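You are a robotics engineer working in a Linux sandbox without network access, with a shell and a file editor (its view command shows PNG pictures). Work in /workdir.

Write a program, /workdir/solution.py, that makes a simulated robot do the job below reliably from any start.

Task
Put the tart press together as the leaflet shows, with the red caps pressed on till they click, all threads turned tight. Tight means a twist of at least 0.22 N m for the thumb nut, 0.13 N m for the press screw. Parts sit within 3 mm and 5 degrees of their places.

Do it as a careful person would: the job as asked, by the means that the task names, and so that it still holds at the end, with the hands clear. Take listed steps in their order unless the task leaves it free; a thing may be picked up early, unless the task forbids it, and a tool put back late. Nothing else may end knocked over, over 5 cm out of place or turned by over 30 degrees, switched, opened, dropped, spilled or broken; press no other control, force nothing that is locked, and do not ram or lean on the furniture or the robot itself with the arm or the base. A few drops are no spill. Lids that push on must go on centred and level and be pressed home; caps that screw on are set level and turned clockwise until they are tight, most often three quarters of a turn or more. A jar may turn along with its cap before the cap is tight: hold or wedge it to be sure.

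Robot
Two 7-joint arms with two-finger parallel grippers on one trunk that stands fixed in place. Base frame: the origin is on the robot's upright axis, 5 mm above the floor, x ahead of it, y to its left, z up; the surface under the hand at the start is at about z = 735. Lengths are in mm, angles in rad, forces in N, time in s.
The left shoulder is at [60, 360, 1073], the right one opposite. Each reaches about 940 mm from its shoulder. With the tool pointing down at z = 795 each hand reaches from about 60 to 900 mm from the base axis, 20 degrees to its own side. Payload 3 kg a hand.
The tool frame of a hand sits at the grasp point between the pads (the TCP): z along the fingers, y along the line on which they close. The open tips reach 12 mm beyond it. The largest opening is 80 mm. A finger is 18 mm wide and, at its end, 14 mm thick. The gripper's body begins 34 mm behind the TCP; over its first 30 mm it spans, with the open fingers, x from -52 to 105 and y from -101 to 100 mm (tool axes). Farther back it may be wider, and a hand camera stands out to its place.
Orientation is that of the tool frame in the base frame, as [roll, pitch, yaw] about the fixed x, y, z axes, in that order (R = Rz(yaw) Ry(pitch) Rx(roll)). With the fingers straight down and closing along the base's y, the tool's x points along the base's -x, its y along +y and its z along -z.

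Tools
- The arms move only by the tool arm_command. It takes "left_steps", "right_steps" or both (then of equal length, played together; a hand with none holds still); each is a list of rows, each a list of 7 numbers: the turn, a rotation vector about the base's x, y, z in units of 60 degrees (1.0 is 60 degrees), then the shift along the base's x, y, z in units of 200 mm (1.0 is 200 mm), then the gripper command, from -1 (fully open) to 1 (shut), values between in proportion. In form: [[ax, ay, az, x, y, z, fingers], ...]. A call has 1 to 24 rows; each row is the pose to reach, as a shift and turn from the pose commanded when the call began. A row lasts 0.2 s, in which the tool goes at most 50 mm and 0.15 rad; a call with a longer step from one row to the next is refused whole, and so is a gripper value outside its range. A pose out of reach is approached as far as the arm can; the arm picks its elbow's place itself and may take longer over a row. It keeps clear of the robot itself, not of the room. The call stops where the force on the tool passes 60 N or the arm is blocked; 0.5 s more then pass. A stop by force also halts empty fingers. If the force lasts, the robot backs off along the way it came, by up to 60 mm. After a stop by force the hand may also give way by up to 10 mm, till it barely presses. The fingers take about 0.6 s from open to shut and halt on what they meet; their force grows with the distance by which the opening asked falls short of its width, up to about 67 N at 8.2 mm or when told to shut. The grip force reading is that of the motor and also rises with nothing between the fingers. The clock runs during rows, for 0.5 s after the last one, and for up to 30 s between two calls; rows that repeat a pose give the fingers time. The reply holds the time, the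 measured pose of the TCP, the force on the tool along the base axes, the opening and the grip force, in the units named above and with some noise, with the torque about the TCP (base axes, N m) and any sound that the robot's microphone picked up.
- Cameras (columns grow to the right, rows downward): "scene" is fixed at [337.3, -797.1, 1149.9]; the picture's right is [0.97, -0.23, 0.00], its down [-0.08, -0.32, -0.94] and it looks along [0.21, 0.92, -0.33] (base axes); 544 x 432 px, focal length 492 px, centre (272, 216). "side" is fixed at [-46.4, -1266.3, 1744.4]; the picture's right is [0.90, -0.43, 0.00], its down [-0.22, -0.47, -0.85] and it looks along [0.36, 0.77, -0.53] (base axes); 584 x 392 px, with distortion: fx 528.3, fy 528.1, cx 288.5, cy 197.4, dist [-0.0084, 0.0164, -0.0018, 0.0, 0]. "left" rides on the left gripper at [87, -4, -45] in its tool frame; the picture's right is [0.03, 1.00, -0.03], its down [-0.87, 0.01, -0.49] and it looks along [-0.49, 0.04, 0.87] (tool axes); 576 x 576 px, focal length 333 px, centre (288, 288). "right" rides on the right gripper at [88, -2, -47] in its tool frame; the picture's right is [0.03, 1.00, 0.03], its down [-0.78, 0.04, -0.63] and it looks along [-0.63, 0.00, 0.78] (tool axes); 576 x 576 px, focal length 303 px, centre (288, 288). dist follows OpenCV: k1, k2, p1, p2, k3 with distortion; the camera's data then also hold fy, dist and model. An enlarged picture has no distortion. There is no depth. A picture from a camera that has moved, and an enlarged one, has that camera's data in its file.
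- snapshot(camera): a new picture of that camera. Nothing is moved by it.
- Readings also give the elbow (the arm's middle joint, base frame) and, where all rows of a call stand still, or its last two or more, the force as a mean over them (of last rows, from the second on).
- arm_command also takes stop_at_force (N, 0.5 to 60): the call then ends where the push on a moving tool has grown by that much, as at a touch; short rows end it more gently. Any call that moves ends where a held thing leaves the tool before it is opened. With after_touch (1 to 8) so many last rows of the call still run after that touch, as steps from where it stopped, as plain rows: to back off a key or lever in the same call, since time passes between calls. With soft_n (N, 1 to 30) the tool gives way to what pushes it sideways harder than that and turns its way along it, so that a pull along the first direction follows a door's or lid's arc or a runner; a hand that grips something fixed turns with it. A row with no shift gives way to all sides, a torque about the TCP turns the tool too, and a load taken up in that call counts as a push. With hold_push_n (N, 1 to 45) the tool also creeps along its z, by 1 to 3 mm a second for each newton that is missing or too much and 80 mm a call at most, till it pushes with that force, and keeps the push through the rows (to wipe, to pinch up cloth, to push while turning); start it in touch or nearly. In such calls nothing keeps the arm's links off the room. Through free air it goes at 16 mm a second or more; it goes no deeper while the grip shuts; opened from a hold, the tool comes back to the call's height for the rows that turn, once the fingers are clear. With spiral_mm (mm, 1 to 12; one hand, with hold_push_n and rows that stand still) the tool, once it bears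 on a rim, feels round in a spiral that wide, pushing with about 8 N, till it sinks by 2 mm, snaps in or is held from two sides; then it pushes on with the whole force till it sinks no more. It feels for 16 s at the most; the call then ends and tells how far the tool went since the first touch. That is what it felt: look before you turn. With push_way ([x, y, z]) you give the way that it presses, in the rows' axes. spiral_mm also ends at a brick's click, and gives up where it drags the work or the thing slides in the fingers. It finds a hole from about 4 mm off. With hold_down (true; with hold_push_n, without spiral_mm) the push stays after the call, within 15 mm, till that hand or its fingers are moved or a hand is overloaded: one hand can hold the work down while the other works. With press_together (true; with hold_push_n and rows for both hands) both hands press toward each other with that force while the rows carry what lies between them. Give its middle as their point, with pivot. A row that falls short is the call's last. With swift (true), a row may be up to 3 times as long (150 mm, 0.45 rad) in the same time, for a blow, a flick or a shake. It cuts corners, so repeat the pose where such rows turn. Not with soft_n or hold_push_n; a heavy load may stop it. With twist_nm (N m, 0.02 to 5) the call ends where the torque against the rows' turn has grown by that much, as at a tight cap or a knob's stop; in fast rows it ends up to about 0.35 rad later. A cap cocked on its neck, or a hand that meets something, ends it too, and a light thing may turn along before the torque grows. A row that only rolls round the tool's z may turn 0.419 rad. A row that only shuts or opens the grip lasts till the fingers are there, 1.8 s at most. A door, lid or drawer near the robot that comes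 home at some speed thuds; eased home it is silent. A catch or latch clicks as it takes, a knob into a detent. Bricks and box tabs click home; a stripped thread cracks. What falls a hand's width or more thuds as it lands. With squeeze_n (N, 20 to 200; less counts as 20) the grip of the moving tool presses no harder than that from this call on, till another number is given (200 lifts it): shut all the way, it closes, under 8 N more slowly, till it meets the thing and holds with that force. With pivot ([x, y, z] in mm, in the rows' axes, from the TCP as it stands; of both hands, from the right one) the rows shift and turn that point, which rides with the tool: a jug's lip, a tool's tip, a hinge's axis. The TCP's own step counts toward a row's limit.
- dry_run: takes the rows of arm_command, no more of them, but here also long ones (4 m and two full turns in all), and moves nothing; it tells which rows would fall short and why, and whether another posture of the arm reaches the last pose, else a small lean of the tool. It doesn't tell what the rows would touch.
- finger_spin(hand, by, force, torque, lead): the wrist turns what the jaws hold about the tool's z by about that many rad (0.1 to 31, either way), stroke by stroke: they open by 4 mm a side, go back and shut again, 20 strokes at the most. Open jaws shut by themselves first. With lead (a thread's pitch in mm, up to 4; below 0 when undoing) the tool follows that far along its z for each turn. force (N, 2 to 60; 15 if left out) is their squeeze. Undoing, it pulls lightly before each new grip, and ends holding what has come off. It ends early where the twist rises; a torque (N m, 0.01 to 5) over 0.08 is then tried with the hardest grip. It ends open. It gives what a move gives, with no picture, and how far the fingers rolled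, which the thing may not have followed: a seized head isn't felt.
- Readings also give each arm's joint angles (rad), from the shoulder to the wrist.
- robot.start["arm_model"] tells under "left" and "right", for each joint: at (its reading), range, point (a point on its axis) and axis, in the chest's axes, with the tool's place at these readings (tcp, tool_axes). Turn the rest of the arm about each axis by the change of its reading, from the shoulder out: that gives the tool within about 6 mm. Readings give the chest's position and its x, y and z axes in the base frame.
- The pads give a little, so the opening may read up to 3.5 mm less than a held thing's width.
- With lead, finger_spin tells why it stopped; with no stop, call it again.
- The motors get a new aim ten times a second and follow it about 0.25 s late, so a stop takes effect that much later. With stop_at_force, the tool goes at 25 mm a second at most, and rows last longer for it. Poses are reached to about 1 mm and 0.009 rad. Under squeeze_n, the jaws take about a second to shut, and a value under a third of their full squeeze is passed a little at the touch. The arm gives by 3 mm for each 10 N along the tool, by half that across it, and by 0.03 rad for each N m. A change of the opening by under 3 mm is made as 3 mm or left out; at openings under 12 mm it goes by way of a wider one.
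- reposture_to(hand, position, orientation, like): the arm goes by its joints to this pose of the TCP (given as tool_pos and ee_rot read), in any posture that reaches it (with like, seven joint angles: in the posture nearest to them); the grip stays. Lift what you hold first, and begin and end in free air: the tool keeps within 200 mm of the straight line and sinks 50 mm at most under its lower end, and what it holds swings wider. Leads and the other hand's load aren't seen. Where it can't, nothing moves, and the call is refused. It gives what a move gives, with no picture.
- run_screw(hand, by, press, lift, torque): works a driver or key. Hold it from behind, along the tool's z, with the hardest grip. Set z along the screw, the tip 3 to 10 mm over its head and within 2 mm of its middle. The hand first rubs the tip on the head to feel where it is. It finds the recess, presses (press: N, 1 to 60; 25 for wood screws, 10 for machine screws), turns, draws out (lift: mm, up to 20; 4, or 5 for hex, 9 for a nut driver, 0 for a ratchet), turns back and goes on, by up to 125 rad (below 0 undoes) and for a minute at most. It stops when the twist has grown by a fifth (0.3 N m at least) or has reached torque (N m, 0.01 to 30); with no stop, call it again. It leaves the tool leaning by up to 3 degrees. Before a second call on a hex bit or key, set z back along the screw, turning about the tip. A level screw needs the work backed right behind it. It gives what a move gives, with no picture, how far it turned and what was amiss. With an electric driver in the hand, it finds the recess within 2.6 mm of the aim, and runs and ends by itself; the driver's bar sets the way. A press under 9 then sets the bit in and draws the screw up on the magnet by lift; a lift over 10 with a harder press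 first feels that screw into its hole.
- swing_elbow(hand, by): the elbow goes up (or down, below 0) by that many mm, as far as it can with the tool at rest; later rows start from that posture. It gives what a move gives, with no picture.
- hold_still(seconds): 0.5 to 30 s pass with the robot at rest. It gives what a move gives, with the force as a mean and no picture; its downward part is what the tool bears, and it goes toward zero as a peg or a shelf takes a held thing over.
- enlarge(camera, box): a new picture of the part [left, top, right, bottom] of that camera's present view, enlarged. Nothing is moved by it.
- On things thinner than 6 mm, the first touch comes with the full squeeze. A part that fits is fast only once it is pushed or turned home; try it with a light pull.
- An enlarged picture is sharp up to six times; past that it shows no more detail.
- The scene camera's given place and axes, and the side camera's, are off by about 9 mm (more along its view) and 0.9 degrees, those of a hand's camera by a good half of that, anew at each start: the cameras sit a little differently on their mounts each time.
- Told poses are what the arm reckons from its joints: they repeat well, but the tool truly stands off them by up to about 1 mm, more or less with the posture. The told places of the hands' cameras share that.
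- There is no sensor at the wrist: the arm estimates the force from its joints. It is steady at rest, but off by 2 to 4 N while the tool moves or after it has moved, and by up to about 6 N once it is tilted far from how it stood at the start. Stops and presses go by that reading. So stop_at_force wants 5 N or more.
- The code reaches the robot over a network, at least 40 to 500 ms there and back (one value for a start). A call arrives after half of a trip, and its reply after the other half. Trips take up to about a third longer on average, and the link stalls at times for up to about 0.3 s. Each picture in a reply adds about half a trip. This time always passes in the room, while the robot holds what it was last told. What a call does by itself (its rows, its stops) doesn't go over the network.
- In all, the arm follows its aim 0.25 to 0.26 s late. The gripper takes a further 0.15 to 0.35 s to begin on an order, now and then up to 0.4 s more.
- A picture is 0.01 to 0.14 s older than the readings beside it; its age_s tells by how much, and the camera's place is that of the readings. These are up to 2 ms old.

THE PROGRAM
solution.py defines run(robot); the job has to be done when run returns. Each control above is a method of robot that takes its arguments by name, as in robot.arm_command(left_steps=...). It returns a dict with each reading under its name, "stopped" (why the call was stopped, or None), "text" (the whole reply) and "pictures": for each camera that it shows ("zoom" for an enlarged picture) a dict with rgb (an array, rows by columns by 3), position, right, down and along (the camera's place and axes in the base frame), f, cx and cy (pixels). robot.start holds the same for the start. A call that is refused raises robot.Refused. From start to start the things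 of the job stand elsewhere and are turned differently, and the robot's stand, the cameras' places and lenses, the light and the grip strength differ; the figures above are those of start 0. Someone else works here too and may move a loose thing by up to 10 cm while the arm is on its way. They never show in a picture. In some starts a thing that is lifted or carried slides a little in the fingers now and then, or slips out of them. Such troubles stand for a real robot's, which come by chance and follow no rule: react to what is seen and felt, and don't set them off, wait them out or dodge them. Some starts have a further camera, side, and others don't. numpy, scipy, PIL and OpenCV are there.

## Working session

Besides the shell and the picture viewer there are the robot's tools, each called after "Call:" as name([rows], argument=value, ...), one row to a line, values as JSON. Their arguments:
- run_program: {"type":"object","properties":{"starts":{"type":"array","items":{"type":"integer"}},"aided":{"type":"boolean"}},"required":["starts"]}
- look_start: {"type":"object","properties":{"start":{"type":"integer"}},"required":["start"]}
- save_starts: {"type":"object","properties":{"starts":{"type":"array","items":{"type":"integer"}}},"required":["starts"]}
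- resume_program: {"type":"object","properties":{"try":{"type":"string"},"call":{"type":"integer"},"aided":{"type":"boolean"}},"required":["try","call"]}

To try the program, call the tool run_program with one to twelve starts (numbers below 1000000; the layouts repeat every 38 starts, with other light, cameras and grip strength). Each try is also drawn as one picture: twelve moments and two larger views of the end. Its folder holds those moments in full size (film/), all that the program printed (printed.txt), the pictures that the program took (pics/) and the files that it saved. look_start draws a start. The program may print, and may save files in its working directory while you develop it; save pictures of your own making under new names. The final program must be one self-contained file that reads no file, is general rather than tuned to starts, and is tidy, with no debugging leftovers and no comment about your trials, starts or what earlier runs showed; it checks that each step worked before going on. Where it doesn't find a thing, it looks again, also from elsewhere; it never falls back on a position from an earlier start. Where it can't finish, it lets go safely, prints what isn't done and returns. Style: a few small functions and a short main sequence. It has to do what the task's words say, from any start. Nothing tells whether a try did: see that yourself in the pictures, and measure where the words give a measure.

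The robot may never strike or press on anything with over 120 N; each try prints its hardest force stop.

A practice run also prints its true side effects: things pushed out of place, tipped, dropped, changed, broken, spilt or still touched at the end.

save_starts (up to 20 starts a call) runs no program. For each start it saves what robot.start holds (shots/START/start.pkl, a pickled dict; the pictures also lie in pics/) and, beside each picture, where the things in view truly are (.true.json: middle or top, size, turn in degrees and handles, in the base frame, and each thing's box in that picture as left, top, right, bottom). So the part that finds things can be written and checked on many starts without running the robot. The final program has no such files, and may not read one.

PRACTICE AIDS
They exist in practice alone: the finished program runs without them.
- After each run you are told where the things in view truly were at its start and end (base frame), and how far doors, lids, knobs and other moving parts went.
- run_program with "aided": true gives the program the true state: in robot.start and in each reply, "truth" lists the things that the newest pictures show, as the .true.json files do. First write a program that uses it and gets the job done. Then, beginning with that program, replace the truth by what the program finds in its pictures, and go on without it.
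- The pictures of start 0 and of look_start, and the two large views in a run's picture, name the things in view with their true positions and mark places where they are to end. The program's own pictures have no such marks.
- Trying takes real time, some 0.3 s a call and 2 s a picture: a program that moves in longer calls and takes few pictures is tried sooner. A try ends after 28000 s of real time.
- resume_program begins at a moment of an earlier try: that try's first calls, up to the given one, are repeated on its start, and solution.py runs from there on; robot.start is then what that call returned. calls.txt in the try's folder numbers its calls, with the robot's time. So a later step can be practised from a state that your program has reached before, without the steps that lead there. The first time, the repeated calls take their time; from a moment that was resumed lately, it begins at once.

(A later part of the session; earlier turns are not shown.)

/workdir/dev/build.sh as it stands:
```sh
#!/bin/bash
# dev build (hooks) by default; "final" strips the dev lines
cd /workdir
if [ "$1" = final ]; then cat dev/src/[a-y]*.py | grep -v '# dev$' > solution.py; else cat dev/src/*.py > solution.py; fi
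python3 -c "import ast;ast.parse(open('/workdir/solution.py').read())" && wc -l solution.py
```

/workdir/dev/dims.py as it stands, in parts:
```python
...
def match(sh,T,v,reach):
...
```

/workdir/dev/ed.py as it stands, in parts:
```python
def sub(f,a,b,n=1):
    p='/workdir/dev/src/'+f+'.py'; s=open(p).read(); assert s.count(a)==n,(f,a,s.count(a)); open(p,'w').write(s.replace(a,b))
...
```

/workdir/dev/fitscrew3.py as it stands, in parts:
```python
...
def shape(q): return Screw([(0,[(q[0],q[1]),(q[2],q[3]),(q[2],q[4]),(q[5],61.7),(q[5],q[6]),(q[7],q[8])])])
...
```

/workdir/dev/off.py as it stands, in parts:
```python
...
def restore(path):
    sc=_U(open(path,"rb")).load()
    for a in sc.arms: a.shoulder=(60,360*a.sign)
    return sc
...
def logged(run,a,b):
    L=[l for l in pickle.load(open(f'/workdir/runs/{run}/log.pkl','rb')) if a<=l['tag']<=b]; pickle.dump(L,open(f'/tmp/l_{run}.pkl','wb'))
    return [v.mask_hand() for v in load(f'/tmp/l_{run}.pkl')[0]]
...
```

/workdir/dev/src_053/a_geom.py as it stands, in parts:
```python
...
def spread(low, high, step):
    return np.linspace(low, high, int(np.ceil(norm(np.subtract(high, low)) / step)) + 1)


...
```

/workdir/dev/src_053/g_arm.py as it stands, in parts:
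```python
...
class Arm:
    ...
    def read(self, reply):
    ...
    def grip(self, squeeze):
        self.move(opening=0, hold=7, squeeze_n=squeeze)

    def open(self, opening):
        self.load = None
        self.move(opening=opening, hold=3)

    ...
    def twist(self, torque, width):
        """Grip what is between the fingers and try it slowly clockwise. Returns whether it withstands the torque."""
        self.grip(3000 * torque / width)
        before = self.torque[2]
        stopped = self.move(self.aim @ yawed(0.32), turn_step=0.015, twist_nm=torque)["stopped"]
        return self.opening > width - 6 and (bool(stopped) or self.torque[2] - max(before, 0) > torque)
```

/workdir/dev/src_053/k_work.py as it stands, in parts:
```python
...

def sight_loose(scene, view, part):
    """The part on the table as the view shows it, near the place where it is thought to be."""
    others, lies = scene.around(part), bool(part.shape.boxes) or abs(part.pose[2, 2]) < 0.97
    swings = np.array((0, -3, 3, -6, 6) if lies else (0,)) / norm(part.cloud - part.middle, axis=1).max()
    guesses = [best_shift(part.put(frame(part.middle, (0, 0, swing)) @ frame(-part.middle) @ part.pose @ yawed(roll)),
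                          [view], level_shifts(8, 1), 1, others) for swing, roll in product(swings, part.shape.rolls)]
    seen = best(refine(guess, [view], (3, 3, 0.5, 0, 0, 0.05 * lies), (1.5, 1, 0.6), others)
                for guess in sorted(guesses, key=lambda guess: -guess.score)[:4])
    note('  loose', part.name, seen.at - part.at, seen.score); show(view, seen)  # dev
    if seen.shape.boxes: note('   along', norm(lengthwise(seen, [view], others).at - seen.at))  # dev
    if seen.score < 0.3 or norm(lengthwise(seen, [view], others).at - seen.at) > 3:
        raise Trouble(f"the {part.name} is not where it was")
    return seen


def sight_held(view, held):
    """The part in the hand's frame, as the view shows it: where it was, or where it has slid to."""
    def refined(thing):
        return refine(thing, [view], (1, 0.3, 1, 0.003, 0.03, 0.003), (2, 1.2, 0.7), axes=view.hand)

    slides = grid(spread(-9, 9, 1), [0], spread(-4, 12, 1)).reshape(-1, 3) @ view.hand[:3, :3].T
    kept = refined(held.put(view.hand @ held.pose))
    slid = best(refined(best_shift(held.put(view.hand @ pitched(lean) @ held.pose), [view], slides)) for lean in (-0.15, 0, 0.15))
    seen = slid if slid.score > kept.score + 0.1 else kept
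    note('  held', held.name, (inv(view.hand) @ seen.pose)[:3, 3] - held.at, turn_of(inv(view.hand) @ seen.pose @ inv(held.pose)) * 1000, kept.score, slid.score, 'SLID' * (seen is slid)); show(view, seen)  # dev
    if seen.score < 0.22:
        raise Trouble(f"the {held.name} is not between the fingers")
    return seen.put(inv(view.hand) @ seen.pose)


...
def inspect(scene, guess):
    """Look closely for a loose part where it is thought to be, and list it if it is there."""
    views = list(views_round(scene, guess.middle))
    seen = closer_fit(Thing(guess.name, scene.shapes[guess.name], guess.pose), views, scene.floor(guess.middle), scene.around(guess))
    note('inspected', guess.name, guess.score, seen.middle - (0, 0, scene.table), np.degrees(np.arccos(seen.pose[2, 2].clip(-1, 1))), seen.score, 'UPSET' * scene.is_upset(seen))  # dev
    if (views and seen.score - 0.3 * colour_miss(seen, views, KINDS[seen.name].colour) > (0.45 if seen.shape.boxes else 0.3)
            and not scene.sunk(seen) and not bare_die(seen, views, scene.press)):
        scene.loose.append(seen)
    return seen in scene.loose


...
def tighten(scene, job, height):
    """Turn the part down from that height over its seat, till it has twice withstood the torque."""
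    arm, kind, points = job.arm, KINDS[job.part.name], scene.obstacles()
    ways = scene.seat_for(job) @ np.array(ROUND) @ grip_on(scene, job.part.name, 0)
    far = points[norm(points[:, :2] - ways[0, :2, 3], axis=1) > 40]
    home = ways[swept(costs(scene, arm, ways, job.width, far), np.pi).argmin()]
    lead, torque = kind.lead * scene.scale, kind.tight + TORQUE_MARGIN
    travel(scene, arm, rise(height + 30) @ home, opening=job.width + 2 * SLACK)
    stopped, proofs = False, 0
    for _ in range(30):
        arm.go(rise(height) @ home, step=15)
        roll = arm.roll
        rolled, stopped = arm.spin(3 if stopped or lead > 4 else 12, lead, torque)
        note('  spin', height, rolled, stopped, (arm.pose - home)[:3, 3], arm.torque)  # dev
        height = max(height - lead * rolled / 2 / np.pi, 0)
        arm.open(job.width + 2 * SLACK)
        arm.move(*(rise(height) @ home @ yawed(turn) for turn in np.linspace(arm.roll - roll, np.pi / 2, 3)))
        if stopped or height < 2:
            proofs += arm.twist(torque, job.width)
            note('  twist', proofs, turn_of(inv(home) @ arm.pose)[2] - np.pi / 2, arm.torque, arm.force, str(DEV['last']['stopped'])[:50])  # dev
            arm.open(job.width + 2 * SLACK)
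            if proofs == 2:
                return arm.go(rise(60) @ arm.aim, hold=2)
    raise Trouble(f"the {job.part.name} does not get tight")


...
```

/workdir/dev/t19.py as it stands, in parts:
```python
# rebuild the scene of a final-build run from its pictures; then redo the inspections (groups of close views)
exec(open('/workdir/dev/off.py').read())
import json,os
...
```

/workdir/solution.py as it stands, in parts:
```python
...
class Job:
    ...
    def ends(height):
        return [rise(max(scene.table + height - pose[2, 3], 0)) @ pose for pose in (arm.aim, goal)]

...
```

```bash
cd /workdir && grep -n "# dev$" dev/src/g_arm.py dev/src/k_work.py | grep -i "twist\|spun\|spin\|roll" | cut -c1-220; dev/r.sh 048_start56 868 965 170 | grep -v "posture" | cut -c1-170 | head -60; echo; grep -h "  twist" runs/04[6-9]*/notes.txt | head -3
```

```text
dev/src/g_arm.py:169:        if reply['stopped']: note('  spin stop', str(reply['stopped'])[:90])  # dev
dev/src/k_work.py:323:        note('  spin', height, rolled, stopped, (arm.pose - home)[:3, 3], arm.torque)  # dev
dev/src/k_work.py:329:            note('  twist', proofs, turn_of(inv(home) @ arm.pose)[2] - np.pi / 2, arm.torque, arm.force, str(DEV['last']['stopped'])[:50])  # dev
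870    * finger_spin {'fingers rolled': 12.008, 'strokes': 5}
870   spin 5.75 12.01 False [-0.50 0.43 3.46] [-0.05 0.10 0.09]
874    * finger_spin {'fingers rolled': 12.008, 'strokes': 5}
874   spin 3.50 12.01 False [-0.30 0.23 1.06] [-0.18 0.07 0.04]
878   twist 0 0.32 [-0.19 0.10 0.05] [-0.60 1.40 -1.40] None
881    * finger_spin {'fingers rolled': 8.692, 'strokes': 5}
881   spin stop the twist at the wrist rose to the torque asked for
881   spin 1.26 8.69 True [-0.20 0.23 0.96] [-0.13 0.20 0.11]
885    * arm_command {'stopped in row 21 (left hand)': 'the torque grew by the amount asked; the commanded pose is now the measured one'}
885    move left [0.56 -0.08 0.04] [-0.59 0.01 -47.69] [-0.40 0.80 0.10]
885   twist 1 0.27 [-0.01 -0.06 0.13] [-0.40 0.80 0.10] stopped in row 21 (left hand): the torque grew by 
888    * finger_spin {'fingers rolled': 3.002, 'strokes': 2}
888   spin 0 3.00 False [-0.00 0.53 -0.04] [-0.37 0.18 0.03]
892   twist 1 0.31 [-0.20 0.17 0.43] [-0.80 1.80 0.70] None
895    * finger_spin {'fingers rolled': 11.292, 'strokes': 6}
895   spin stop the twist at the wrist rose to the torque asked for
895   spin 0 11.29 True [-0.20 -0.37 0.66] [-0.07 0.04 0.07]
899   twist 1 0.31 [-0.07 0.03 0.39] [-0.40 0.60 0.20] None
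902    * finger_spin {'fingers rolled': 3.002, 'strokes': 2}
902   spin 0 3.00 False [-0.00 0.53 -0.04] [-0.01 0.08 0.03]
906   twist 1 0.31 [0.18 0.16 0.26] [0.50 -0.70 1.00] None
909    * finger_spin {'fingers rolled': 11.292, 'strokes': 6}
909   spin stop the twist at the wrist rose to the torque asked for
909   spin 0 11.29 True [-0.40 0.13 0.86] [-0.23 0.10 0.02]
913   twist 1 0.32 [-0.04 -0.05 0.36] [-1.00 1.60 -0.40] None
916    * finger_spin {'fingers rolled': 3.002, 'strokes': 2}
916   spin 0 3.00 False [-0.90 0.13 -0.04] [-0.12 0.24 0.09]
920   twist 1 0.31 [-0.10 0.06 0.10] [-0.30 2.10 -0.40] None
923    * finger_spin {'fingers rolled': 11.31, 'strokes': 6}
923   spin stop the twist at the wrist rose to the torque asked for
923   spin 0 11.31 True [-0.60 0.63 -0.04] [0.03 0.07 0.01]
927   twist 1 0.32 [-0.13 0.07 -0.17] [-1.60 0.40 2.50] None
930    * finger_spin {'fingers rolled': 3.002, 'strokes': 3}
930   spin 0 3.00 False [-0.70 0.33 -0.14] [-0.24 0.17 0.05]
934   twist 1 0.32 [-0.14 0.23 0.14] [-2.50 -0.30 0.40] None
937    * finger_spin {'fingers rolled': 12.008, 'strokes': 5}
937   spin 0 12.01 False [-0.70 -0.07 0.66] [-0.03 0.03 0.17]
941   twist 1 0.32 [-0.09 -0.09 0.10] [-3.40 0.30 2.20] None
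944    * finger_spin {'fingers rolled': 12.008, 'strokes': 6}
944   spin 0 12.01 False [-0.70 -0.37 1.56] [-0.02 0.17 0.03]
948    * arm_command {'stopped in row 3 (left hand)': 'the torque grew by the amount asked; the commanded pose is now the measured one'}
948    move left [0.55 -0.49 0.64] [1.58 -0.25 -311.69] [-0.60 0.60 0.20]
948   twist 2 0.01 [-0.17 0.11 -0.11] [-0.60 0.60 0.20] stopped in row 3 (left hand): the torque grew by t
954   base [-0.13 -0.19 0.03] 0.05 0.75
954   seated nut [0.12 0.16 -0.03] [-8.73 0.15] 0.82
954 move screw right 8.58 [631.29 -239.78 738.41] [-0.16 -0.99 -0.00] [376.58 -0.00 776.11] [-0.00 -1.00 -0.00]
961   loose screw [0.07 -0.41 -0.02] 0.64
964   held screw [0.38 -0.09 0.50] [-0.19 0.63 -0.03] 0.41 0.47 
965   gripped 0.47 [-0.50 0.60 1.50]

812   twist 0 0.32 [-0.48 -0.14 -0.04] [-0.70 1.90 -2.00] None
819   twist 1 0.08 [0.02 0.00 -0.02] [0.30 0.20 -1.40] stopped in row 8 (right hand): the torque grew by 
826   twist 2 0.00 [-0.46 -0.19 -0.02] [2.00 3.10 -2.20] stopped in row 3 (right hand): the torque grew by 
```

```bash
cd /workdir && python3 - <<'E'
import glob,re
for f in sorted(glob.glob('runs/04[3-9]*/notes.txt')):
    out=[];cur='';kind=''
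    for l in open(f):
        w=l.split()
        if len(w)<3: continue
        if w[1]=='spin' and w[2]!='stop': cur+=f" {float(w[2]):.1f}/{float(w[3]):.0f}{'S' if w[4]=='True' else ''}"; 
        elif w[1]=='twist':
            tq=re.findall(r'\[([-\d. ]+)\]',l)[0].split()[2]
            cur+=('T' if 'stopped' in l else 't')+(f"({float(w[3]):.2f})" if 'stopped' in l else f"[{tq}]")
        elif w[1]=='seated' and cur:
            if w[2]=='nut': print(f[5:16],cur,'=>',w[5].strip(']'))
            cur=''
E
```

```text
043_start1/  8.1/12 5.7/12 3.3/12t[0.01] 1.0/3ST(0.01) 0.4/0ST(0.00) => 0.46
043_start1/  8.1/12 5.8/12 3.4/12t[-0.04] 1.0/2St[0.78] 0.5/0ST(0.11) => 0.47
043_start24  6.6/12 4.4/12 2.1/10ST(0.14) 0.3/0ST(0.01) => 0.29
043_start24  5.8/12 3.6/12t[-0.09] 1.4/10St[0.03] 0.0/0ST(0.03) 0.0/0ST(0.01) => -0.42
043_start26  6.0/12 3.7/12t[0.08] 1.4/7ST(0.01) 0.0/0ST(0.01) => 0.27
043_start26  6.4/12 4.1/12t[-0.01] 1.8/8ST(0.03) 0.3/0ST(0.15) => 0.42
043_start3/  6.7/12 4.4/12 2.2/12t[-0.32] 0.0/3ST(0.07) 0.0/3t[0.14] 0.0/3ST(0.04) => 0.96
043_start3/  5.9/12 3.6/12t[0.07] 1.4/9St[-0.11] 0.0/0ST(0.08) 0.0/3t[0.23] 0.0/6ST(-4.51) => -0.15
043_start3/  -0.1/1ST(0.01) 0.0/3t[0.56] 0.0/12t[-0.04] 0.0/9ST(0.01) => -0.17
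043_start5/  7.5/12 5.3/12 3.1/12t[-0.02] 0.9/8ST(0.27) 0.0/2St[0.15] 0.0/3t[0.61] => 0.12
043_start5/  7.3/12 5.1/12 2.9/12t[0.02] 0.7/9ST(0.21) 0.0/3T(0.20) => -0.05
044_start10  7.4/12 5.0/12 2.7/12T(0.24) 0.3/0ST(0.00) => 0.49
044_start10  7.2/12 4.8/12 2.5/12T(0.02) 0.1/0ST(-0.00) => 0.39
044_start14  7.1/12 4.7/12 2.3/10ST(0.01) 0.4/3T(0.02) => 0.58
044_start14  7.0/12 4.7/12 2.3/10ST(0.02) 0.3/1ST(0.02) => 0.36
044_start2/  6.7/12 4.4/12 2.0/10ST(0.02) 0.1/2ST(0.05) => 0.00
044_start2/  6.2/12 3.8/12t[0.25] 1.5/9ST(-0.00) 0.0/3T(0.00) => -0.37
044_start27  7.8/12 5.6/12 3.4/12t[-0.07] 1.1/6ST(0.07) 0.0/3T(0.21) => -0.21
044_start27  7.9/12 5.6/12 3.4/12t[0.09] 1.2/7St[0.43] 0.0/3T(0.00) 0.0/7ST(0.01) => 0.08
044_start6/  6.7/12 4.5/12 2.2/11ST(0.16) 0.2/2St[0.65] => 0.30
044_start6/  6.7/12 4.5/12 2.2/11ST(0.01) 0.2/3T(0.03) => -0.10
046_start51  8.0/12 5.6/12 3.3/12t[-0.04] 0.9/4ST(0.08) 0.2/0ST(0.00) => 0.11
046_start51  7.9/12 5.5/12 3.2/12t[0.00] 0.8/4St[0.85] 0.1/0ST(0.02) 0.1/1ST(0.16) => -0.05
046_start52  7.2/12 4.8/12 2.5/10ST(0.12) 0.5/1ST(0.17) => 0.57
046_start52  7.0/12 4.6/12 2.2/10ST(0.07) 0.3/3T(0.12) => 0.49
046_start53  7.4/12 5.1/12 2.7/10ST(0.28) 0.7/2St[0.47] 0.4/3t[0.29] 0.0/6t[0.22] 0.0/0ST(0.01) => 0.55
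046_start53  7.0/12 4.6/12 2.3/10ST(0.05) 0.3/3t[0.45] 0.0/7ST(0.00) => 0.49
046_start54  6.9/12 4.7/12 2.5/12t[-0.07] 0.2/11St[0.41] 0.0/3T(0.15) 0.0/12t[-0.02] 0.0/12t[-0.04] 0.0/12T(0.12) => -0.01
046_start54  7.3/12 5.0/12 2.8/12t[-0.03] 0.6/4ST(0.03) 0.0/3T(0.01) => 0.23
046_start65  8.5/12 6.3/12 4.0/12t[0.02] 1.8/7ST(0.01) 0.5/0ST(-0.00) => 0.73
046_start65  7.8/12 5.6/12 3.3/12t[0.07] 1.1/7ST(0.02) 0.0/1ST(0.02) => 0.06
047_start42  8.0/12 5.6/12 3.3/12t[0.06] 1.0/5ST(0.10) 0.1/3T(0.12) => 0.10
047_start42  8.0/12 5.6/12 3.3/12t[0.19] 1.0/9St[0.33] 0.0/3t[0.15] 0.0/12T(-0.00) 0.0/1ST(0.02) => 0.14
047_start45  8.8/12 6.5/12 4.3/12t[0.02] 2.0/10ST(0.21) 0.1/3T(0.15) => 0.29
047_start45  8.7/12 6.5/12 4.2/12t[-0.13] 1.9/11St[0.45] 0.0/3T(-0.01) 0.0/6ST(0.00) => 0.34
047_start46  6.3/12 4.0/12t[0.15] 1.7/8ST(0.02) 0.2/0ST(0.01) => 0.29
047_start46  5.9/12 3.7/12t[-0.12] 1.4/8ST(0.04) 0.0/3T(-0.00) => -0.15
047_start47  8.6/12 6.3/12 4.1/12t[0.01] 1.8/8ST(0.23) 0.2/3T(0.26) => 0.27
047_start47  8.5/12 6.3/12 4.0/12t[0.06] 1.8/8St[0.35] 0.3/0ST(0.00) 0.2/0ST(0.00) => 0.42
047_start49  7.2/12 5.0/12 2.7/12t[0.36] 0.5/6ST(-0.00) 0.0/3T(0.00) => 0.62
047_start49  6.9/12 4.6/12 2.4/12t[0.55] 0.1/12T(0.28) 0.0/12t[0.48] 0.0/6ST(-0.01) => 0.29
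048_start50  6.5/12 4.3/12 2.1/12t[-0.05] 0.0/12t[0.17] 0.0/6St[0.02] 0.0/3T(0.02) 0.0/7ST(0.00) => -0.34
048_start50  6.7/12 4.5/12 2.3/12t[-0.23] 0.1/12t[-0.05] 0.0/12T(0.01) 0.0/12T(-0.00) => -0.33
048_start55  8.5/12 6.2/12 4.0/12t[0.08] 1.7/6ST(0.05) 0.7/0ST(0.02) => 0.82
048_start55  8.3/12 6.0/12 3.8/12t[-0.05] 1.5/5ST(0.01) 0.5/0ST(0.25) => 0.54
048_start56  5.4/12 3.1/12t[-0.14] 0.9/9St[-0.17] 0.0/3t[-0.24] 0.0/12t[-0.10] 0.0/12T(0.07) 0.0/12T(0.00) => -0.00
048_start56  5.8/12 3.5/12t[0.05] 1.3/9ST(0.27) 0.0/3t[0.43] 0.0/11St[0.39] 0.0/3t[0.26] 0.0/11St[0.36] 0.0/3t[0.10] 0.0/11St[-0.17] 0.0/3t[0.14] 0.0/12t[0.10] 0.0/12T(0.01) => -0.03
048_start57  6.7/12 4.5/12 2.3/12T(0.21) 0.1/11ST(0.21) => 0.26
048_start57  6.7/12 4.4/12 2.2/12T(0.24) 0.0/7ST(0.17) => 0.12
048_start61  7.3/12 5.0/12 2.7/12t[0.39] 0.4/2ST(0.00) 0.0/0ST(0.02) => -0.06
048_start61  7.7/12 5.3/12 3.0/12t[0.09] 0.8/2ST(0.03) 0.3/0ST(0.08) => 0.34
049_start58  7.2/12 4.8/12 2.5/12t[-0.02] 0.1/3ST(0.04) 0.0/1ST(0.02) => -0.54
049_start58  7.9/12 5.5/12 3.2/12t[-0.14] 0.8/3ST(0.01) 0.2/0ST(0.01) => 0.61
049_start59  6.7/12 4.4/12 2.2/7St[0.70] 0.9/0ST(0.01) 0.9/0ST(0.01) => 0.63
049_start59  6.3/12 4.1/12t[0.03] 1.9/7ST(0.09) 0.6/0ST(0.02) => 0.37
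049_start60  6.7/12 4.4/12 2.2/12St[0.29] 0.0/0St[0.30] 0.0/0ST(0.01) 0.0/0ST(0.01) => 0.08
049_start60  6.5/12 4.2/12 2.0/11ST(0.29) 0.0/0St[0.08] 0.0/0St[0.12] 0.0/3T(0.01) => -0.12
049_start62  6.8/12 4.5/12 2.3/12T(0.07) 0.0/8ST(0.06) => 0.51
049_start62  6.5/12 4.2/12t[0.24] 2.0/11ST(0.06) 0.0/3T(0.03) => 0.26
049_start63  7.8/12 5.4/12 3.1/12t[0.15] 0.7/3ST(0.00) 0.1/0ST(0.07) => 0.02
049_start63  8.3/12 5.9/12 3.6/12t[0.15] 1.2/3ST(0.18) 0.6/0ST(0.03) => 0.67
```

```bash
cd /workdir && python3 - <<'E'
import glob,re
for f in sorted(glob.glob('runs/04[0-9]*/notes.txt')):
    cur=[]
    for l in open(f):
        w=l.split()
        if len(w)<3: continue
        if w[1]=='spin' and w[2]!='stop': cur.append(f"{float(w[2]):.1f}/{float(w[3]):.1f}{'S' if w[4]=='True' else ''}")
        elif w[1]=='twist':
            tq=re.findall(r'\[([-\d. ]+)\]',l)[0].split()[2]
            cur[-1]+=('T' if 'stopped' in l else 't')+(f"({float(w[3]):.2f})" if 'stopped' in l else f"[{tq}]")
        elif w[1]=='seated' and cur:
            if w[2]=='screw': print(f[5:16],len(cur),' '.join(c for c in cur if 't' in c.lower()),'=>',w[5].strip(']'))
            cur=[]
E
```

```text
040_start17 8 3.6/3.0T(0.06) 0.0/0.0ST(0.04) => -1.76
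040_start18 8 4.3/3.0T(0.04) 0.0/0.0ST(0.07) => -0.29
040_start19 9 6.3/3.0t[0.23] 1.9/0.2ST(0.05) 1.6/0.0ST(0.04) => -0.36
040_start20 10 2.0/1.6ST(0.07) 0.0/0.0ST(0.05) => -0.89
040_start21 8 4.0/2.4ST(0.06) 0.5/0.0ST(0.22) => -0.23
041_start0/ 10 5.8/3.0t[-0.15] 1.4/1.3ST(0.02) 0.0/0.0ST(0.04) => -1.52
041_start22 11 2.9/1.9St[-0.12] 0.1/0.0ST(0.18) 0.1/0.0ST(0.17) => -0.01
041_start25 9 6.7/3.0t[0.07] 2.0/1.1ST(0.01) 0.3/0.0ST(0.02) => -0.86
043_start1/ 10 3.2/2.4ST(0.01) 0.0/0.0ST(0.02) => -0.97
043_start24 11 6.1/3.0t[-0.02] 1.6/1.2ST(0.03) 0.0/0.0ST(0.05) => -0.68
043_start26 9 4.2/3.0t[0.16] 0.0/0.0ST(0.06) 0.0/0.0ST(0.06) => -0.80
043_start3/ 10 2.9/2.0ST(0.07) 0.0/0.0ST(0.06) => 0.60
043_start5/ 10 5.3/3.0t[0.06] 0.9/0.7ST(0.00) 0.0/0.0ST(0.09) => -1.06
044_start10 11 6.2/3.0t[0.25] 1.4/0.8ST(0.05) 0.1/0.0ST(0.05) => -1.69
044_start2/ 10 2.8/1.2ST(0.03) 0.8/0.0ST(0.02) => 0.24
044_start6/ 9 5.1/3.0t[0.28] 0.6/0.6ST(0.15) 0.0/0.1ST(0.06) => -0.96
046_start51 10 2.3/1.6ST(0.05) 0.0/0.0ST(0.05) => -0.87
046_start52 11 4.3/2.4ST(0.01) 0.5/0.0ST(0.05) => 1.33
046_start53 8 3.7/2.4ST(0.07) 0.0/0.0ST(0.05) => -0.75
046_start54 10 3.1/2.1ST(0.01) 0.0/0.1ST(0.07) => -0.42
046_start65 10 4.2/2.4ST(0.04) 0.7/0.0ST(0.04) => -0.34
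047_start42 9 2.8/2.5ST(0.06) 0.0/0.0ST(0.05) => -1.57
047_start45 10 2.8/2.4ST(0.01) 0.0/0.1ST(0.02) => -1.03
047_start46 9 6.2/3.0t[-0.09] 1.6/1.2ST(0.05) 0.0/0.0ST(0.06) => -0.89
047_start47 10 4.2/2.3ST(0.04) 0.8/0.0ST(0.08) => -0.76
047_start49 10 3.0/2.4ST(0.06) 0.0/0.0ST(0.19) => -1.01
048_start50 8 3.3/2.5ST(0.01) 0.0/0.0ST(-0.00) => -0.82
048_start55 8 4.0/3.0T(0.04) 0.0/0.0ST(0.05) => -1.10
048_start56 8 4.0/3.0T(0.09) 0.0/0.4ST(0.01) => -1.91
048_start57 9 4.9/3.0t[0.04] 0.4/0.3ST(0.00) 0.0/0.3ST(0.00) => -1.06
048_start61 11 2.3/1.6ST(0.01) 0.0/0.0ST(0.06) => -0.44
049_start58 10 3.1/1.6ST(0.02) 0.6/0.0ST(0.04) => -0.41
049_start59 8 4.2/2.4ST(0.00) 0.7/0.0ST(0.01) => -0.37
049_start60 10 3.0/1.6ST(0.04) 0.6/0.1ST(0.03) => 0.33
049_start62 11 2.5/1.7ST(0.02) 0.0/0.0ST(0.01) => -0.05
049_start63 9 2.5/1.2ST(0.07) 0.5/0.0ST(0.03) => -0.40
```

```bash
cd /workdir && python3 - <<'E'
exec(open('dev/ed.py').read())
sub('k_work',"till it has twice withstood the torque.","till it has withstood the torque three times.",1)
sub('k_work',"proofs += arm.twist(torque, job.width)","proofs += sum((stopped, arm.twist(torque, job.width)))",1)
sub('k_work',"if proofs == 2:","if proofs >= 3:",1)
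sub('g_arm',"self.grip(3000 * torque / width)","self.grip(4000 * torque / width)",1)
sub('k_work',"(0.45 if seen.shape.boxes else 0.3)",'(0.3 if seen.name == "screw" else 0.45)',1)
E
grep -n "def spread" -A4 dev/src/a_geom.py; grep -n "def logged" -A8 dev/off.py
cat > dev/t16.py <<'E'
exec(open('/workdir/dev/off.py').read())
import re,os
def note(*a): pass
src=open('dev/src/k_work.py').read(); src=src[src.index('def sight_loose'):src.index('def sight_held')]
exec(src.replace('def sight_loose','def wide').replace('(0, -3, 3, -6, 6)','spread(-12, 12, 3)'))
def head(t): return np.degrees(np.arctan2(t.pose[1,2],t.pose[0,2]))
for f in sorted(glob.glob('runs/04[7-9]*/notes.txt')):
    run=f.split('/')[1]; keeps=sorted(int(os.path.basename(p)[1:-4]) for p in glob.glob(f'runs/{run}/s[0-9]*.pkl'))
    for l in open(f):
        if re.match(r'\d+ +loose screw',l):
            n=int(l.split()[0]); k=max(k for k in keeps if k<n); sc=restore(f'runs/{run}/s{k:03d}.pkl'); v=logged(run,n,n)[-1]
            p=[p for p in sc.loose if p.name=='screw'][0]; out=[]
            for fn in (sight_loose,wide):
                try: s=fn(sc,v,p); out.append(f'{(head(s)-head(p)+180)%360-180:.1f} {s.score:.2f}')
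                except Trouble: out.append('none')
            print(run,n,*out,sep=' | ',flush=True)
E
OMP_NUM_THREADS=1 timeout 560 python3 dev/t16.py
```

```text
68:def spread(low, high, step):
69-    return np.linspace(low, high, int(np.ceil(norm(np.subtract(high, low)) / step)) + 1)
70-
71-
72-def grid(*axes):
113:def logged(run,a,b):
114-    L=[l for l in pickle.load(open(f'/workdir/runs/{run}/log.pkl','rb')) if a<=l['tag']<=b]; pickle.dump(L,open(f'/tmp/l_{run}.pkl','wb'))
115-    return [v.mask_hand() for v in load(f'/tmp/l_{run}.pkl')[0]]
116-def keeps(run): return [(int(l.split()[0]),l.split()[3]) for l in open(f'/workdir/runs/{run}/notes.txt') if '== keep' in l]
047_start42 | 899 | -0.5 0.65 | -0.5 0.65
047_start45 | 702 | 6.7 0.42 | 8.7 0.42
047_start45 | 794 | 0.1 0.60 | 0.1 0.60
047_start45 | 827 | 0.8 0.50 | 0.8 0.50
047_start46 | 1027 | -0.7 0.54 | -0.7 0.54
047_start46 | 1063 | -1.5 0.43 | -1.5 0.43
047_start46 | 1093 | -1.0 0.54 | -1.0 0.54
047_start47 | 757 | -0.3 0.60 | -0.3 0.60
047_start49 | 802 | 0.7 0.51 | 0.7 0.51
047_start49 | 835 | 0.1 0.60 | 0.1 0.60
048_start50 | 839 | 1.2 0.62 | 1.2 0.62
048_start55 | 924 | -0.4 0.50 | -0.4 0.50
048_start55 | 957 | 0.1 0.53 | 0.1 0.53
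048_start56 | 961 | -1.3 0.64 | -1.3 0.64
048_start56 | 994 | 2.1 0.54 | 2.1 0.54
048_start57 | 802 | -0.1 0.53 | -0.1 0.53
048_start57 | 835 | 0.6 0.57 | 0.6 0.57
048_start61 | 713 | -6.6 0.33 | -6.6 0.33
048_start61 | 788 | 0.7 0.54 | 0.7 0.54
048_start61 | 821 | -0.2 0.54 | -0.2 0.54
049_start58 | 721 | -0.0 0.56 | -0.0 0.56
049_start58 | 754 | -0.4 0.59 | -0.4 0.59
049_start59 | 970 | none | none
049_start59 | 1042 | -1.7 0.56 | -1.7 0.56
049_start59 | 1075 | -0.1 0.61 | -0.1 0.61
049_start60 | 808 | 0.5 0.57 | 0.5 0.57
049_start62 | 864 | -1.0 0.56 | -1.0 0.56
049_start63 | 1060 | 0.8 0.63 | 0.8 0.63
049_start63 | 1093 | 1.4 0.59 | 1.4 0.59
```

```bash
cd /workdir && dev/build.sh final && cp solution.py dev/final_054.py && cp -r dev/src dev/src_054 && diff dev/final_053.py solution.py
```

```text
1744 solution.py
836c836
<         self.grip(3000 * torque / width)
---
>         self.grip(4000 * torque / width)
1404c1404
<     if (views and seen.score - 0.3 * colour_miss(seen, views, KINDS[seen.name].colour) > (0.45 if seen.shape.boxes else 0.3)
---
>     if (views and seen.score - 0.3 * colour_miss(seen, views, KINDS[seen.name].colour) > (0.3 if seen.name == "screw" else 0.45)
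1639c1639
<     """Turn the part down from that height over its seat, till it has twice withstood the torque."""
---
>     """Turn the part down from that height over its seat, till it has withstood the torque three times."""
1655c1655
<             proofs += arm.twist(torque, job.width)
---
>             proofs += sum((stopped, arm.twist(torque, job.width)))
1657c1657
<             if proofs == 2:
---
>             if proofs >= 3:
```

Call:
run_program(starts=[104,105,106,107,108])

```text
start 104: the program ran to its end; ended at 2327 s after 947 calls; force stops 0; side effects: none; picture: runs/055_start104/film.png
truly, at the start (base frame, mm): press die middle [612.0, -242.0, 752.0], turned 36.0 degrees; fluted tart tin middle [710.0, -53.0, 752.0], turned 175.0 degrees; press plunger middle [509.0, 98.0, 771.0], turned -97.0 degrees; stop sleeve middle [541.0, -100.0, 764.0], turned -4.0 degrees; guide bush middle [576.0, -171.0, 753.0], turned -128.0 degrees; press die middle [812.0, 335.0, 752.0], turned 33.0 degrees; fluted tart tin middle [395.0, 169.0, 752.0], turned 71.0 degrees; press plunger middle [758.0, 204.0, 771.0], turned 21.0 degrees; stop sleeve middle [852.0, -169.0, 764.0], turned 162.0 degrees; guide bush middle [693.0, -146.0, 753.0], turned 167.0 degrees; ram bar middle [691.0, 113.0, 749.0], turned -84.0 degrees; thrust pad middle [643.0, -177.0, 752.0], turned -78.0 degrees; press bridge middle [807.0, 16.0, 751.0], turned 99.0 degrees; plunger cap middle [896.0, -219.0, 752.0], turned -119.0 degrees; thumb nut middle [461.0, -59.0, 751.0], turned -10.0 degrees; plunger cap middle [661.0, -123.0, 752.0], turned 69.0 degrees
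truly, at the end (base frame, mm): press die middle [624.0, -24.0, 771.0], turned 101.0 degrees; fluted tart tin middle [615.0, 67.0, 776.0], turned -88.0 degrees; press plunger middle [615.0, 67.0, 798.0], turned -151.0 degrees; stop sleeve middle [628.0, -77.0, 783.0], turned 0.0 degrees; guide bush middle [628.0, -77.0, 815.0], turned -158.0 degrees; press die middle [615.0, 67.0, 771.0], turned -20.0 degrees; fluted tart tin middle [624.0, -24.0, 776.0], turned 146.0 degrees; press plunger middle [623.0, -24.0, 798.0], turned 87.0 degrees; stop sleeve middle [609.0, 120.0, 783.0], turned 153.0 degrees; guide bush middle [610.0, 120.0, 815.0], turned 46.0 degrees; ram bar middle [619.0, 22.0, 810.0], turned 96.0 degrees; thrust pad middle [618.0, 22.0, 817.0], turned 163.0 degrees; press bridge middle [619.0, 22.0, 864.0], turned 96.0 degrees; plunger cap middle [623.0, -24.0, 825.0], turned 122.0 degrees; thumb nut middle [610.0, 120.0, 875.0], turned -44.0 degrees; plunger cap middle [615.0, 67.0, 825.0], turned -80.0 degrees
Looking again: no screw is to be seen.
The tart press is put together.

start 105: the program ran to its end; ended at 2042 s after 809 calls; force stops 0; side effects: none; picture: runs/055_start105/film.png
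truly, at the start (base frame, mm): press die middle [753.0, 258.0, 751.0], turned -14.0 degrees; fluted tart tin middle [637.0, -265.0, 751.0], turned -127.0 degrees; press plunger middle [398.0, 10.0, 770.0], turned -5.0 degrees; stop sleeve middle [599.0, -311.0, 764.0], turned -46.0 degrees; guide bush middle [446.0, -232.0, 752.0], turned -153.0 degrees; press die middle [671.0, 207.0, 751.0], turned -5.0 degrees; fluted tart tin middle [511.0, -204.0, 751.0], turned -36.0 degrees; press plunger middle [541.0, -303.0, 770.0], turned -98.0 degrees; stop sleeve middle [556.0, 393.0, 764.0], turned -175.0 degrees; guide bush middle [721.0, -272.0, 752.0], turned -33.0 degrees; ram bar middle [713.0, 22.0, 748.0], turned 78.0 degrees; thrust pad middle [564.0, -246.0, 751.0], turned 18.0 degrees; press bridge middle [649.0, 40.0, 750.0], turned 85.0 degrees; plunger cap middle [407.0, -399.0, 751.0], turned 149.0 degrees; thumb nut middle [729.0, -333.0, 750.0], turned -104.0 degrees; plunger cap middle [741.0, 194.0, 751.0], turned 51.0 degrees
truly, at the end (base frame, mm): press die middle [546.0, -65.0, 770.0], turned 27.0 degrees; fluted tart tin middle [547.0, 28.0, 776.0], turned 118.0 degrees; press plunger middle [547.0, -65.0, 798.0], turned 55.0 degrees; stop sleeve middle [546.0, -119.0, 783.0], turned -26.0 degrees; guide bush middle [547.0, 82.0, 815.0], turned -143.0 degrees; press die middle [547.0, 28.0, 770.0], turned -100.0 degrees; fluted tart tin middle [546.0, -65.0, 776.0], turned -56.0 degrees; press plunger middle [547.0, 28.0, 798.0], turned -158.0 degrees; stop sleeve middle [547.0, 83.0, 783.0], turned 176.0 degrees; guide bush middle [547.0, -119.0, 815.0], turned -118.0 degrees; ram bar middle [547.0, -18.0, 810.0], turned 90.0 degrees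; thrust pad middle [547.0, -19.0, 817.0], turned 98.0 degrees; press bridge middle [547.0, -18.0, 865.0], turned 90.0 degrees; plunger cap middle [547.0, -65.0, 825.0], turned -146.0 degrees; thumb nut middle [547.0, -119.0, 877.0], turned 64.0 degrees; plunger cap middle [547.0, 28.0, 825.0], turned -5.0 degrees
The tart press is put together.

start 106: the program ran to its end; ended at 2152 s after 928 calls; force stops 0; side effects: none; picture: runs/055_start106/film.png
truly, at the start (base frame, mm): press die middle [681.0, 525.0, 756.0], turned 86.0 degrees; fluted tart tin middle [781.0, -33.0, 756.0], turned 55.0 degrees; press plunger middle [781.0, -145.0, 774.0], turned -125.0 degrees; stop sleeve middle [725.0, 373.0, 768.0], turned -180.0 degrees; guide bush middle [693.0, -44.0, 757.0], turned 19.0 degrees; press die middle [531.0, -47.0, 756.0], turned 150.0 degrees; fluted tart tin middle [394.0, 10.0, 756.0], turned 49.0 degrees; press plunger middle [888.0, 463.0, 774.0], turned 5.0 degrees; stop sleeve middle [778.0, -231.0, 768.0], turned -45.0 degrees; guide bush middle [443.0, -212.0, 757.0], turned -99.0 degrees; ram bar middle [816.0, 128.0, 753.0], turned 80.0 degrees; thrust pad middle [661.0, 336.0, 756.0], turned 117.0 degrees; press bridge middle [711.0, 101.0, 755.0], turned -83.0 degrees; plunger cap middle [440.0, 116.0, 756.0], turned 25.0 degrees; thumb nut middle [662.0, -159.0, 755.0], turned 57.0 degrees; plunger cap middle [525.0, 53.0, 756.0], turned -157.0 degrees
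truly, at the end (base frame, mm): press die middle [614.0, 151.0, 774.0], turned 33.0 degrees; fluted tart tin middle [614.0, 151.0, 780.0], turned 54.0 degrees; press plunger middle [612.0, 63.0, 801.0], turned -68.0 degrees; stop sleeve middle [616.0, 204.0, 786.0], turned -178.0 degrees; guide bush middle [616.0, 204.0, 818.0], turned 16.0 degrees; press die middle [611.0, 63.0, 774.0], turned -168.0 degrees; fluted tart tin middle [611.0, 63.0, 780.0], turned 107.0 degrees; press plunger middle [614.0, 151.0, 801.0], turned 125.0 degrees; stop sleeve middle [609.0, 11.0, 786.0], turned -47.0 degrees; guide bush middle [609.0, 10.0, 818.0], turned -104.0 degrees; ram bar middle [613.0, 107.0, 813.0], turned -92.0 degrees; thrust pad middle [612.0, 107.0, 819.0], turned 160.0 degrees; press bridge middle [613.0, 108.0, 865.0], turned -92.0 degrees; plunger cap middle [614.0, 151.0, 827.0], turned -32.0 degrees; thumb nut middle [609.0, 10.0, 877.0], turned -22.0 degrees; plunger cap middle [612.0, 63.0, 827.0], turned -94.0 degrees
Looking again: the die is not between the fingers.
The tart press is put together.

start 107: the program ran to its end; ended at 1805 s after 768 calls; force stops 0; side effects: none; picture: runs/055_start107/film.png
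truly, at the start (base frame, mm): press die middle [498.0, -119.0, 753.0], turned -167.0 degrees; fluted tart tin middle [501.0, 11.0, 752.0], turned -138.0 degrees; press plunger middle [410.0, -63.0, 772.0], turned 141.0 degrees; stop sleeve middle [787.0, -300.0, 765.0], turned 123.0 degrees; guide bush middle [522.0, 68.0, 754.0], turned -154.0 degrees; press die middle [704.0, 387.0, 753.0], turned 3.0 degrees; fluted tart tin middle [511.0, 415.0, 752.0], turned -68.0 degrees; press plunger middle [759.0, 417.0, 772.0], turned -100.0 degrees; stop sleeve middle [697.0, 121.0, 765.0], turned 21.0 degrees; guide bush middle [765.0, -105.0, 754.0], turned 101.0 degrees; ram bar middle [781.0, 75.0, 749.0], turned -86.0 degrees; thrust pad middle [536.0, -34.0, 752.0], turned -155.0 degrees; press bridge middle [718.0, -43.0, 751.0], turned -92.0 degrees; plunger cap middle [631.0, 277.0, 752.0], turned 96.0 degrees; thumb nut middle [590.0, 196.0, 751.0], turned 5.0 degrees; plunger cap middle [728.0, -190.0, 752.0], turned 7.0 degrees
truly, at the end (base frame, mm): press die middle [618.0, 65.0, 772.0], turned 138.0 degrees; fluted tart tin middle [618.0, 65.0, 777.0], turned -119.0 degrees; press plunger middle [626.0, -28.0, 800.0], turned -154.0 degrees; stop sleeve middle [631.0, -82.0, 784.0], turned 123.0 degrees; guide bush middle [630.0, -82.0, 817.0], turned -152.0 degrees; press die middle [626.0, -28.0, 772.0], turned 73.0 degrees; fluted tart tin middle [626.0, -28.0, 777.0], turned -4.0 degrees; press plunger middle [619.0, 64.0, 800.0], turned -154.0 degrees; stop sleeve middle [614.0, 120.0, 784.0], turned 159.0 degrees; guide bush middle [614.0, 120.0, 817.0], turned -66.0 degrees; ram bar middle [622.0, 18.0, 812.0], turned 95.0 degrees; thrust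 pad middle [622.0, 19.0, 819.0], turned 160.0 degrees; press bridge middle [622.0, 18.0, 867.0], turned -85.0 degrees; plunger cap middle [619.0, 64.0, 827.0], turned 46.0 degrees; thumb nut middle [614.0, 120.0, 878.0], turned 100.0 degrees; plunger cap middle [626.0, -28.0, 827.0], turned 136.0 degrees
The tart press is put together.

start 108: the program ran to its end; ended at 3053 s after 1534 calls; force stops 0; side effects: none; picture: runs/055_start108/film.png
truly, at the start (base frame, mm): press die middle [744.0, -90.0, 752.0], turned 55.0 degrees; fluted tart tin middle [786.0, -238.0, 752.0], turned -131.0 degrees; press plunger middle [820.0, -77.0, 771.0], turned 88.0 degrees; stop sleeve middle [831.0, 390.0, 764.0], turned -53.0 degrees; guide bush middle [708.0, 366.0, 753.0], turned -34.0 degrees; press die middle [454.0, -217.0, 752.0], turned -107.0 degrees; fluted tart tin middle [843.0, -152.0, 752.0], turned -66.0 degrees; press plunger middle [562.0, 417.0, 771.0], turned 118.0 degrees; stop sleeve middle [728.0, -254.0, 764.0], turned -9.0 degrees; guide bush middle [635.0, 224.0, 753.0], turned 78.0 degrees; ram bar middle [838.0, 102.0, 749.0], turned -88.0 degrees; thrust pad middle [771.0, 152.0, 752.0], turned 87.0 degrees; press bridge middle [451.0, 219.0, 751.0], turned 79.0 degrees; plunger cap middle [831.0, 318.0, 752.0], turned 154.0 degrees; thumb nut middle [594.0, -217.0, 751.0], turned -45.0 degrees; plunger cap middle [561.0, 35.0, 752.0], turned 72.0 degrees
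truly, at the end (base frame, mm): press die middle [646.0, -27.0, 771.0], turned -38.0 degrees; fluted tart tin middle [646.0, -27.0, 776.0], turned -69.0 degrees; press plunger middle [641.0, 62.0, 798.0], turned 121.0 degrees; stop sleeve middle [649.0, -81.0, 783.0], turned -36.0 degrees; guide bush middle [649.0, -81.0, 815.0], turned 75.0 degrees; press die middle [641.0, 63.0, 771.0], turned -164.0 degrees; fluted tart tin middle [641.0, 63.0, 776.0], turned -63.0 degrees; press plunger middle [646.0, -27.0, 798.0], turned -176.0 degrees; stop sleeve middle [638.0, 116.0, 783.0], turned -11.0 degrees; guide bush middle [638.0, 116.0, 815.0], turned 128.0 degrees; ram bar middle [644.0, 18.0, 810.0], turned 93.0 degrees; thrust pad middle [643.0, 17.0, 817.0], turned 50.0 degrees; press bridge middle [643.0, 18.0, 864.0], turned -87.0 degrees; plunger cap middle [641.0, 62.0, 824.0], turned 103.0 degrees; thumb nut middle [638.0, 116.0, 875.0], turned -172.0 degrees; plunger cap middle [646.0, -27.0, 824.0], turned 125.0 degrees
Looking again: the plunger slipped out of the fingers.
Looking again: the ram bar slipped out of the fingers.
Looking again: the bush does not go in.
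Looking again: the bush slipped out of the fingers.
Looking again: the bush slipped out of the fingers.
The tart press is put together.
```

```bash
cd /workdir && cat > dev/ends.py <<'E'
# ends.py RUN -> /tmp/a.png : last film frame and last hand picture of each try
from PIL import Image, ImageDraw
import glob,os,sys
ds=sorted(glob.glob(f'/workdir/runs/{sys.argv[1]}_start*'))
m=Image.new('RGB',(400*len(ds),720))
for i,d in enumerate(ds):
    a=Image.open(sorted(glob.glob(d+'/film/*.png'))[-1]).convert('RGB').crop((68,0,572,400)).resize((400,320)); ImageDraw.Draw(a).text((5,5),os.path.basename(d),fill='red')
    b=Image.open(max(glob.glob(d+'/pics/*.png'),key=lambda f:int(os.path.basename(f).split('_')[0]))).convert('RGB').resize((400,400))
    m.paste(a,(400*i,0)); m.paste(b,(400*i,320))
m.save('/tmp/a.png')
E
python3 dev/ends.py 055; cmp solution.py dev/final_054.py && echo same
```

```text
same
```

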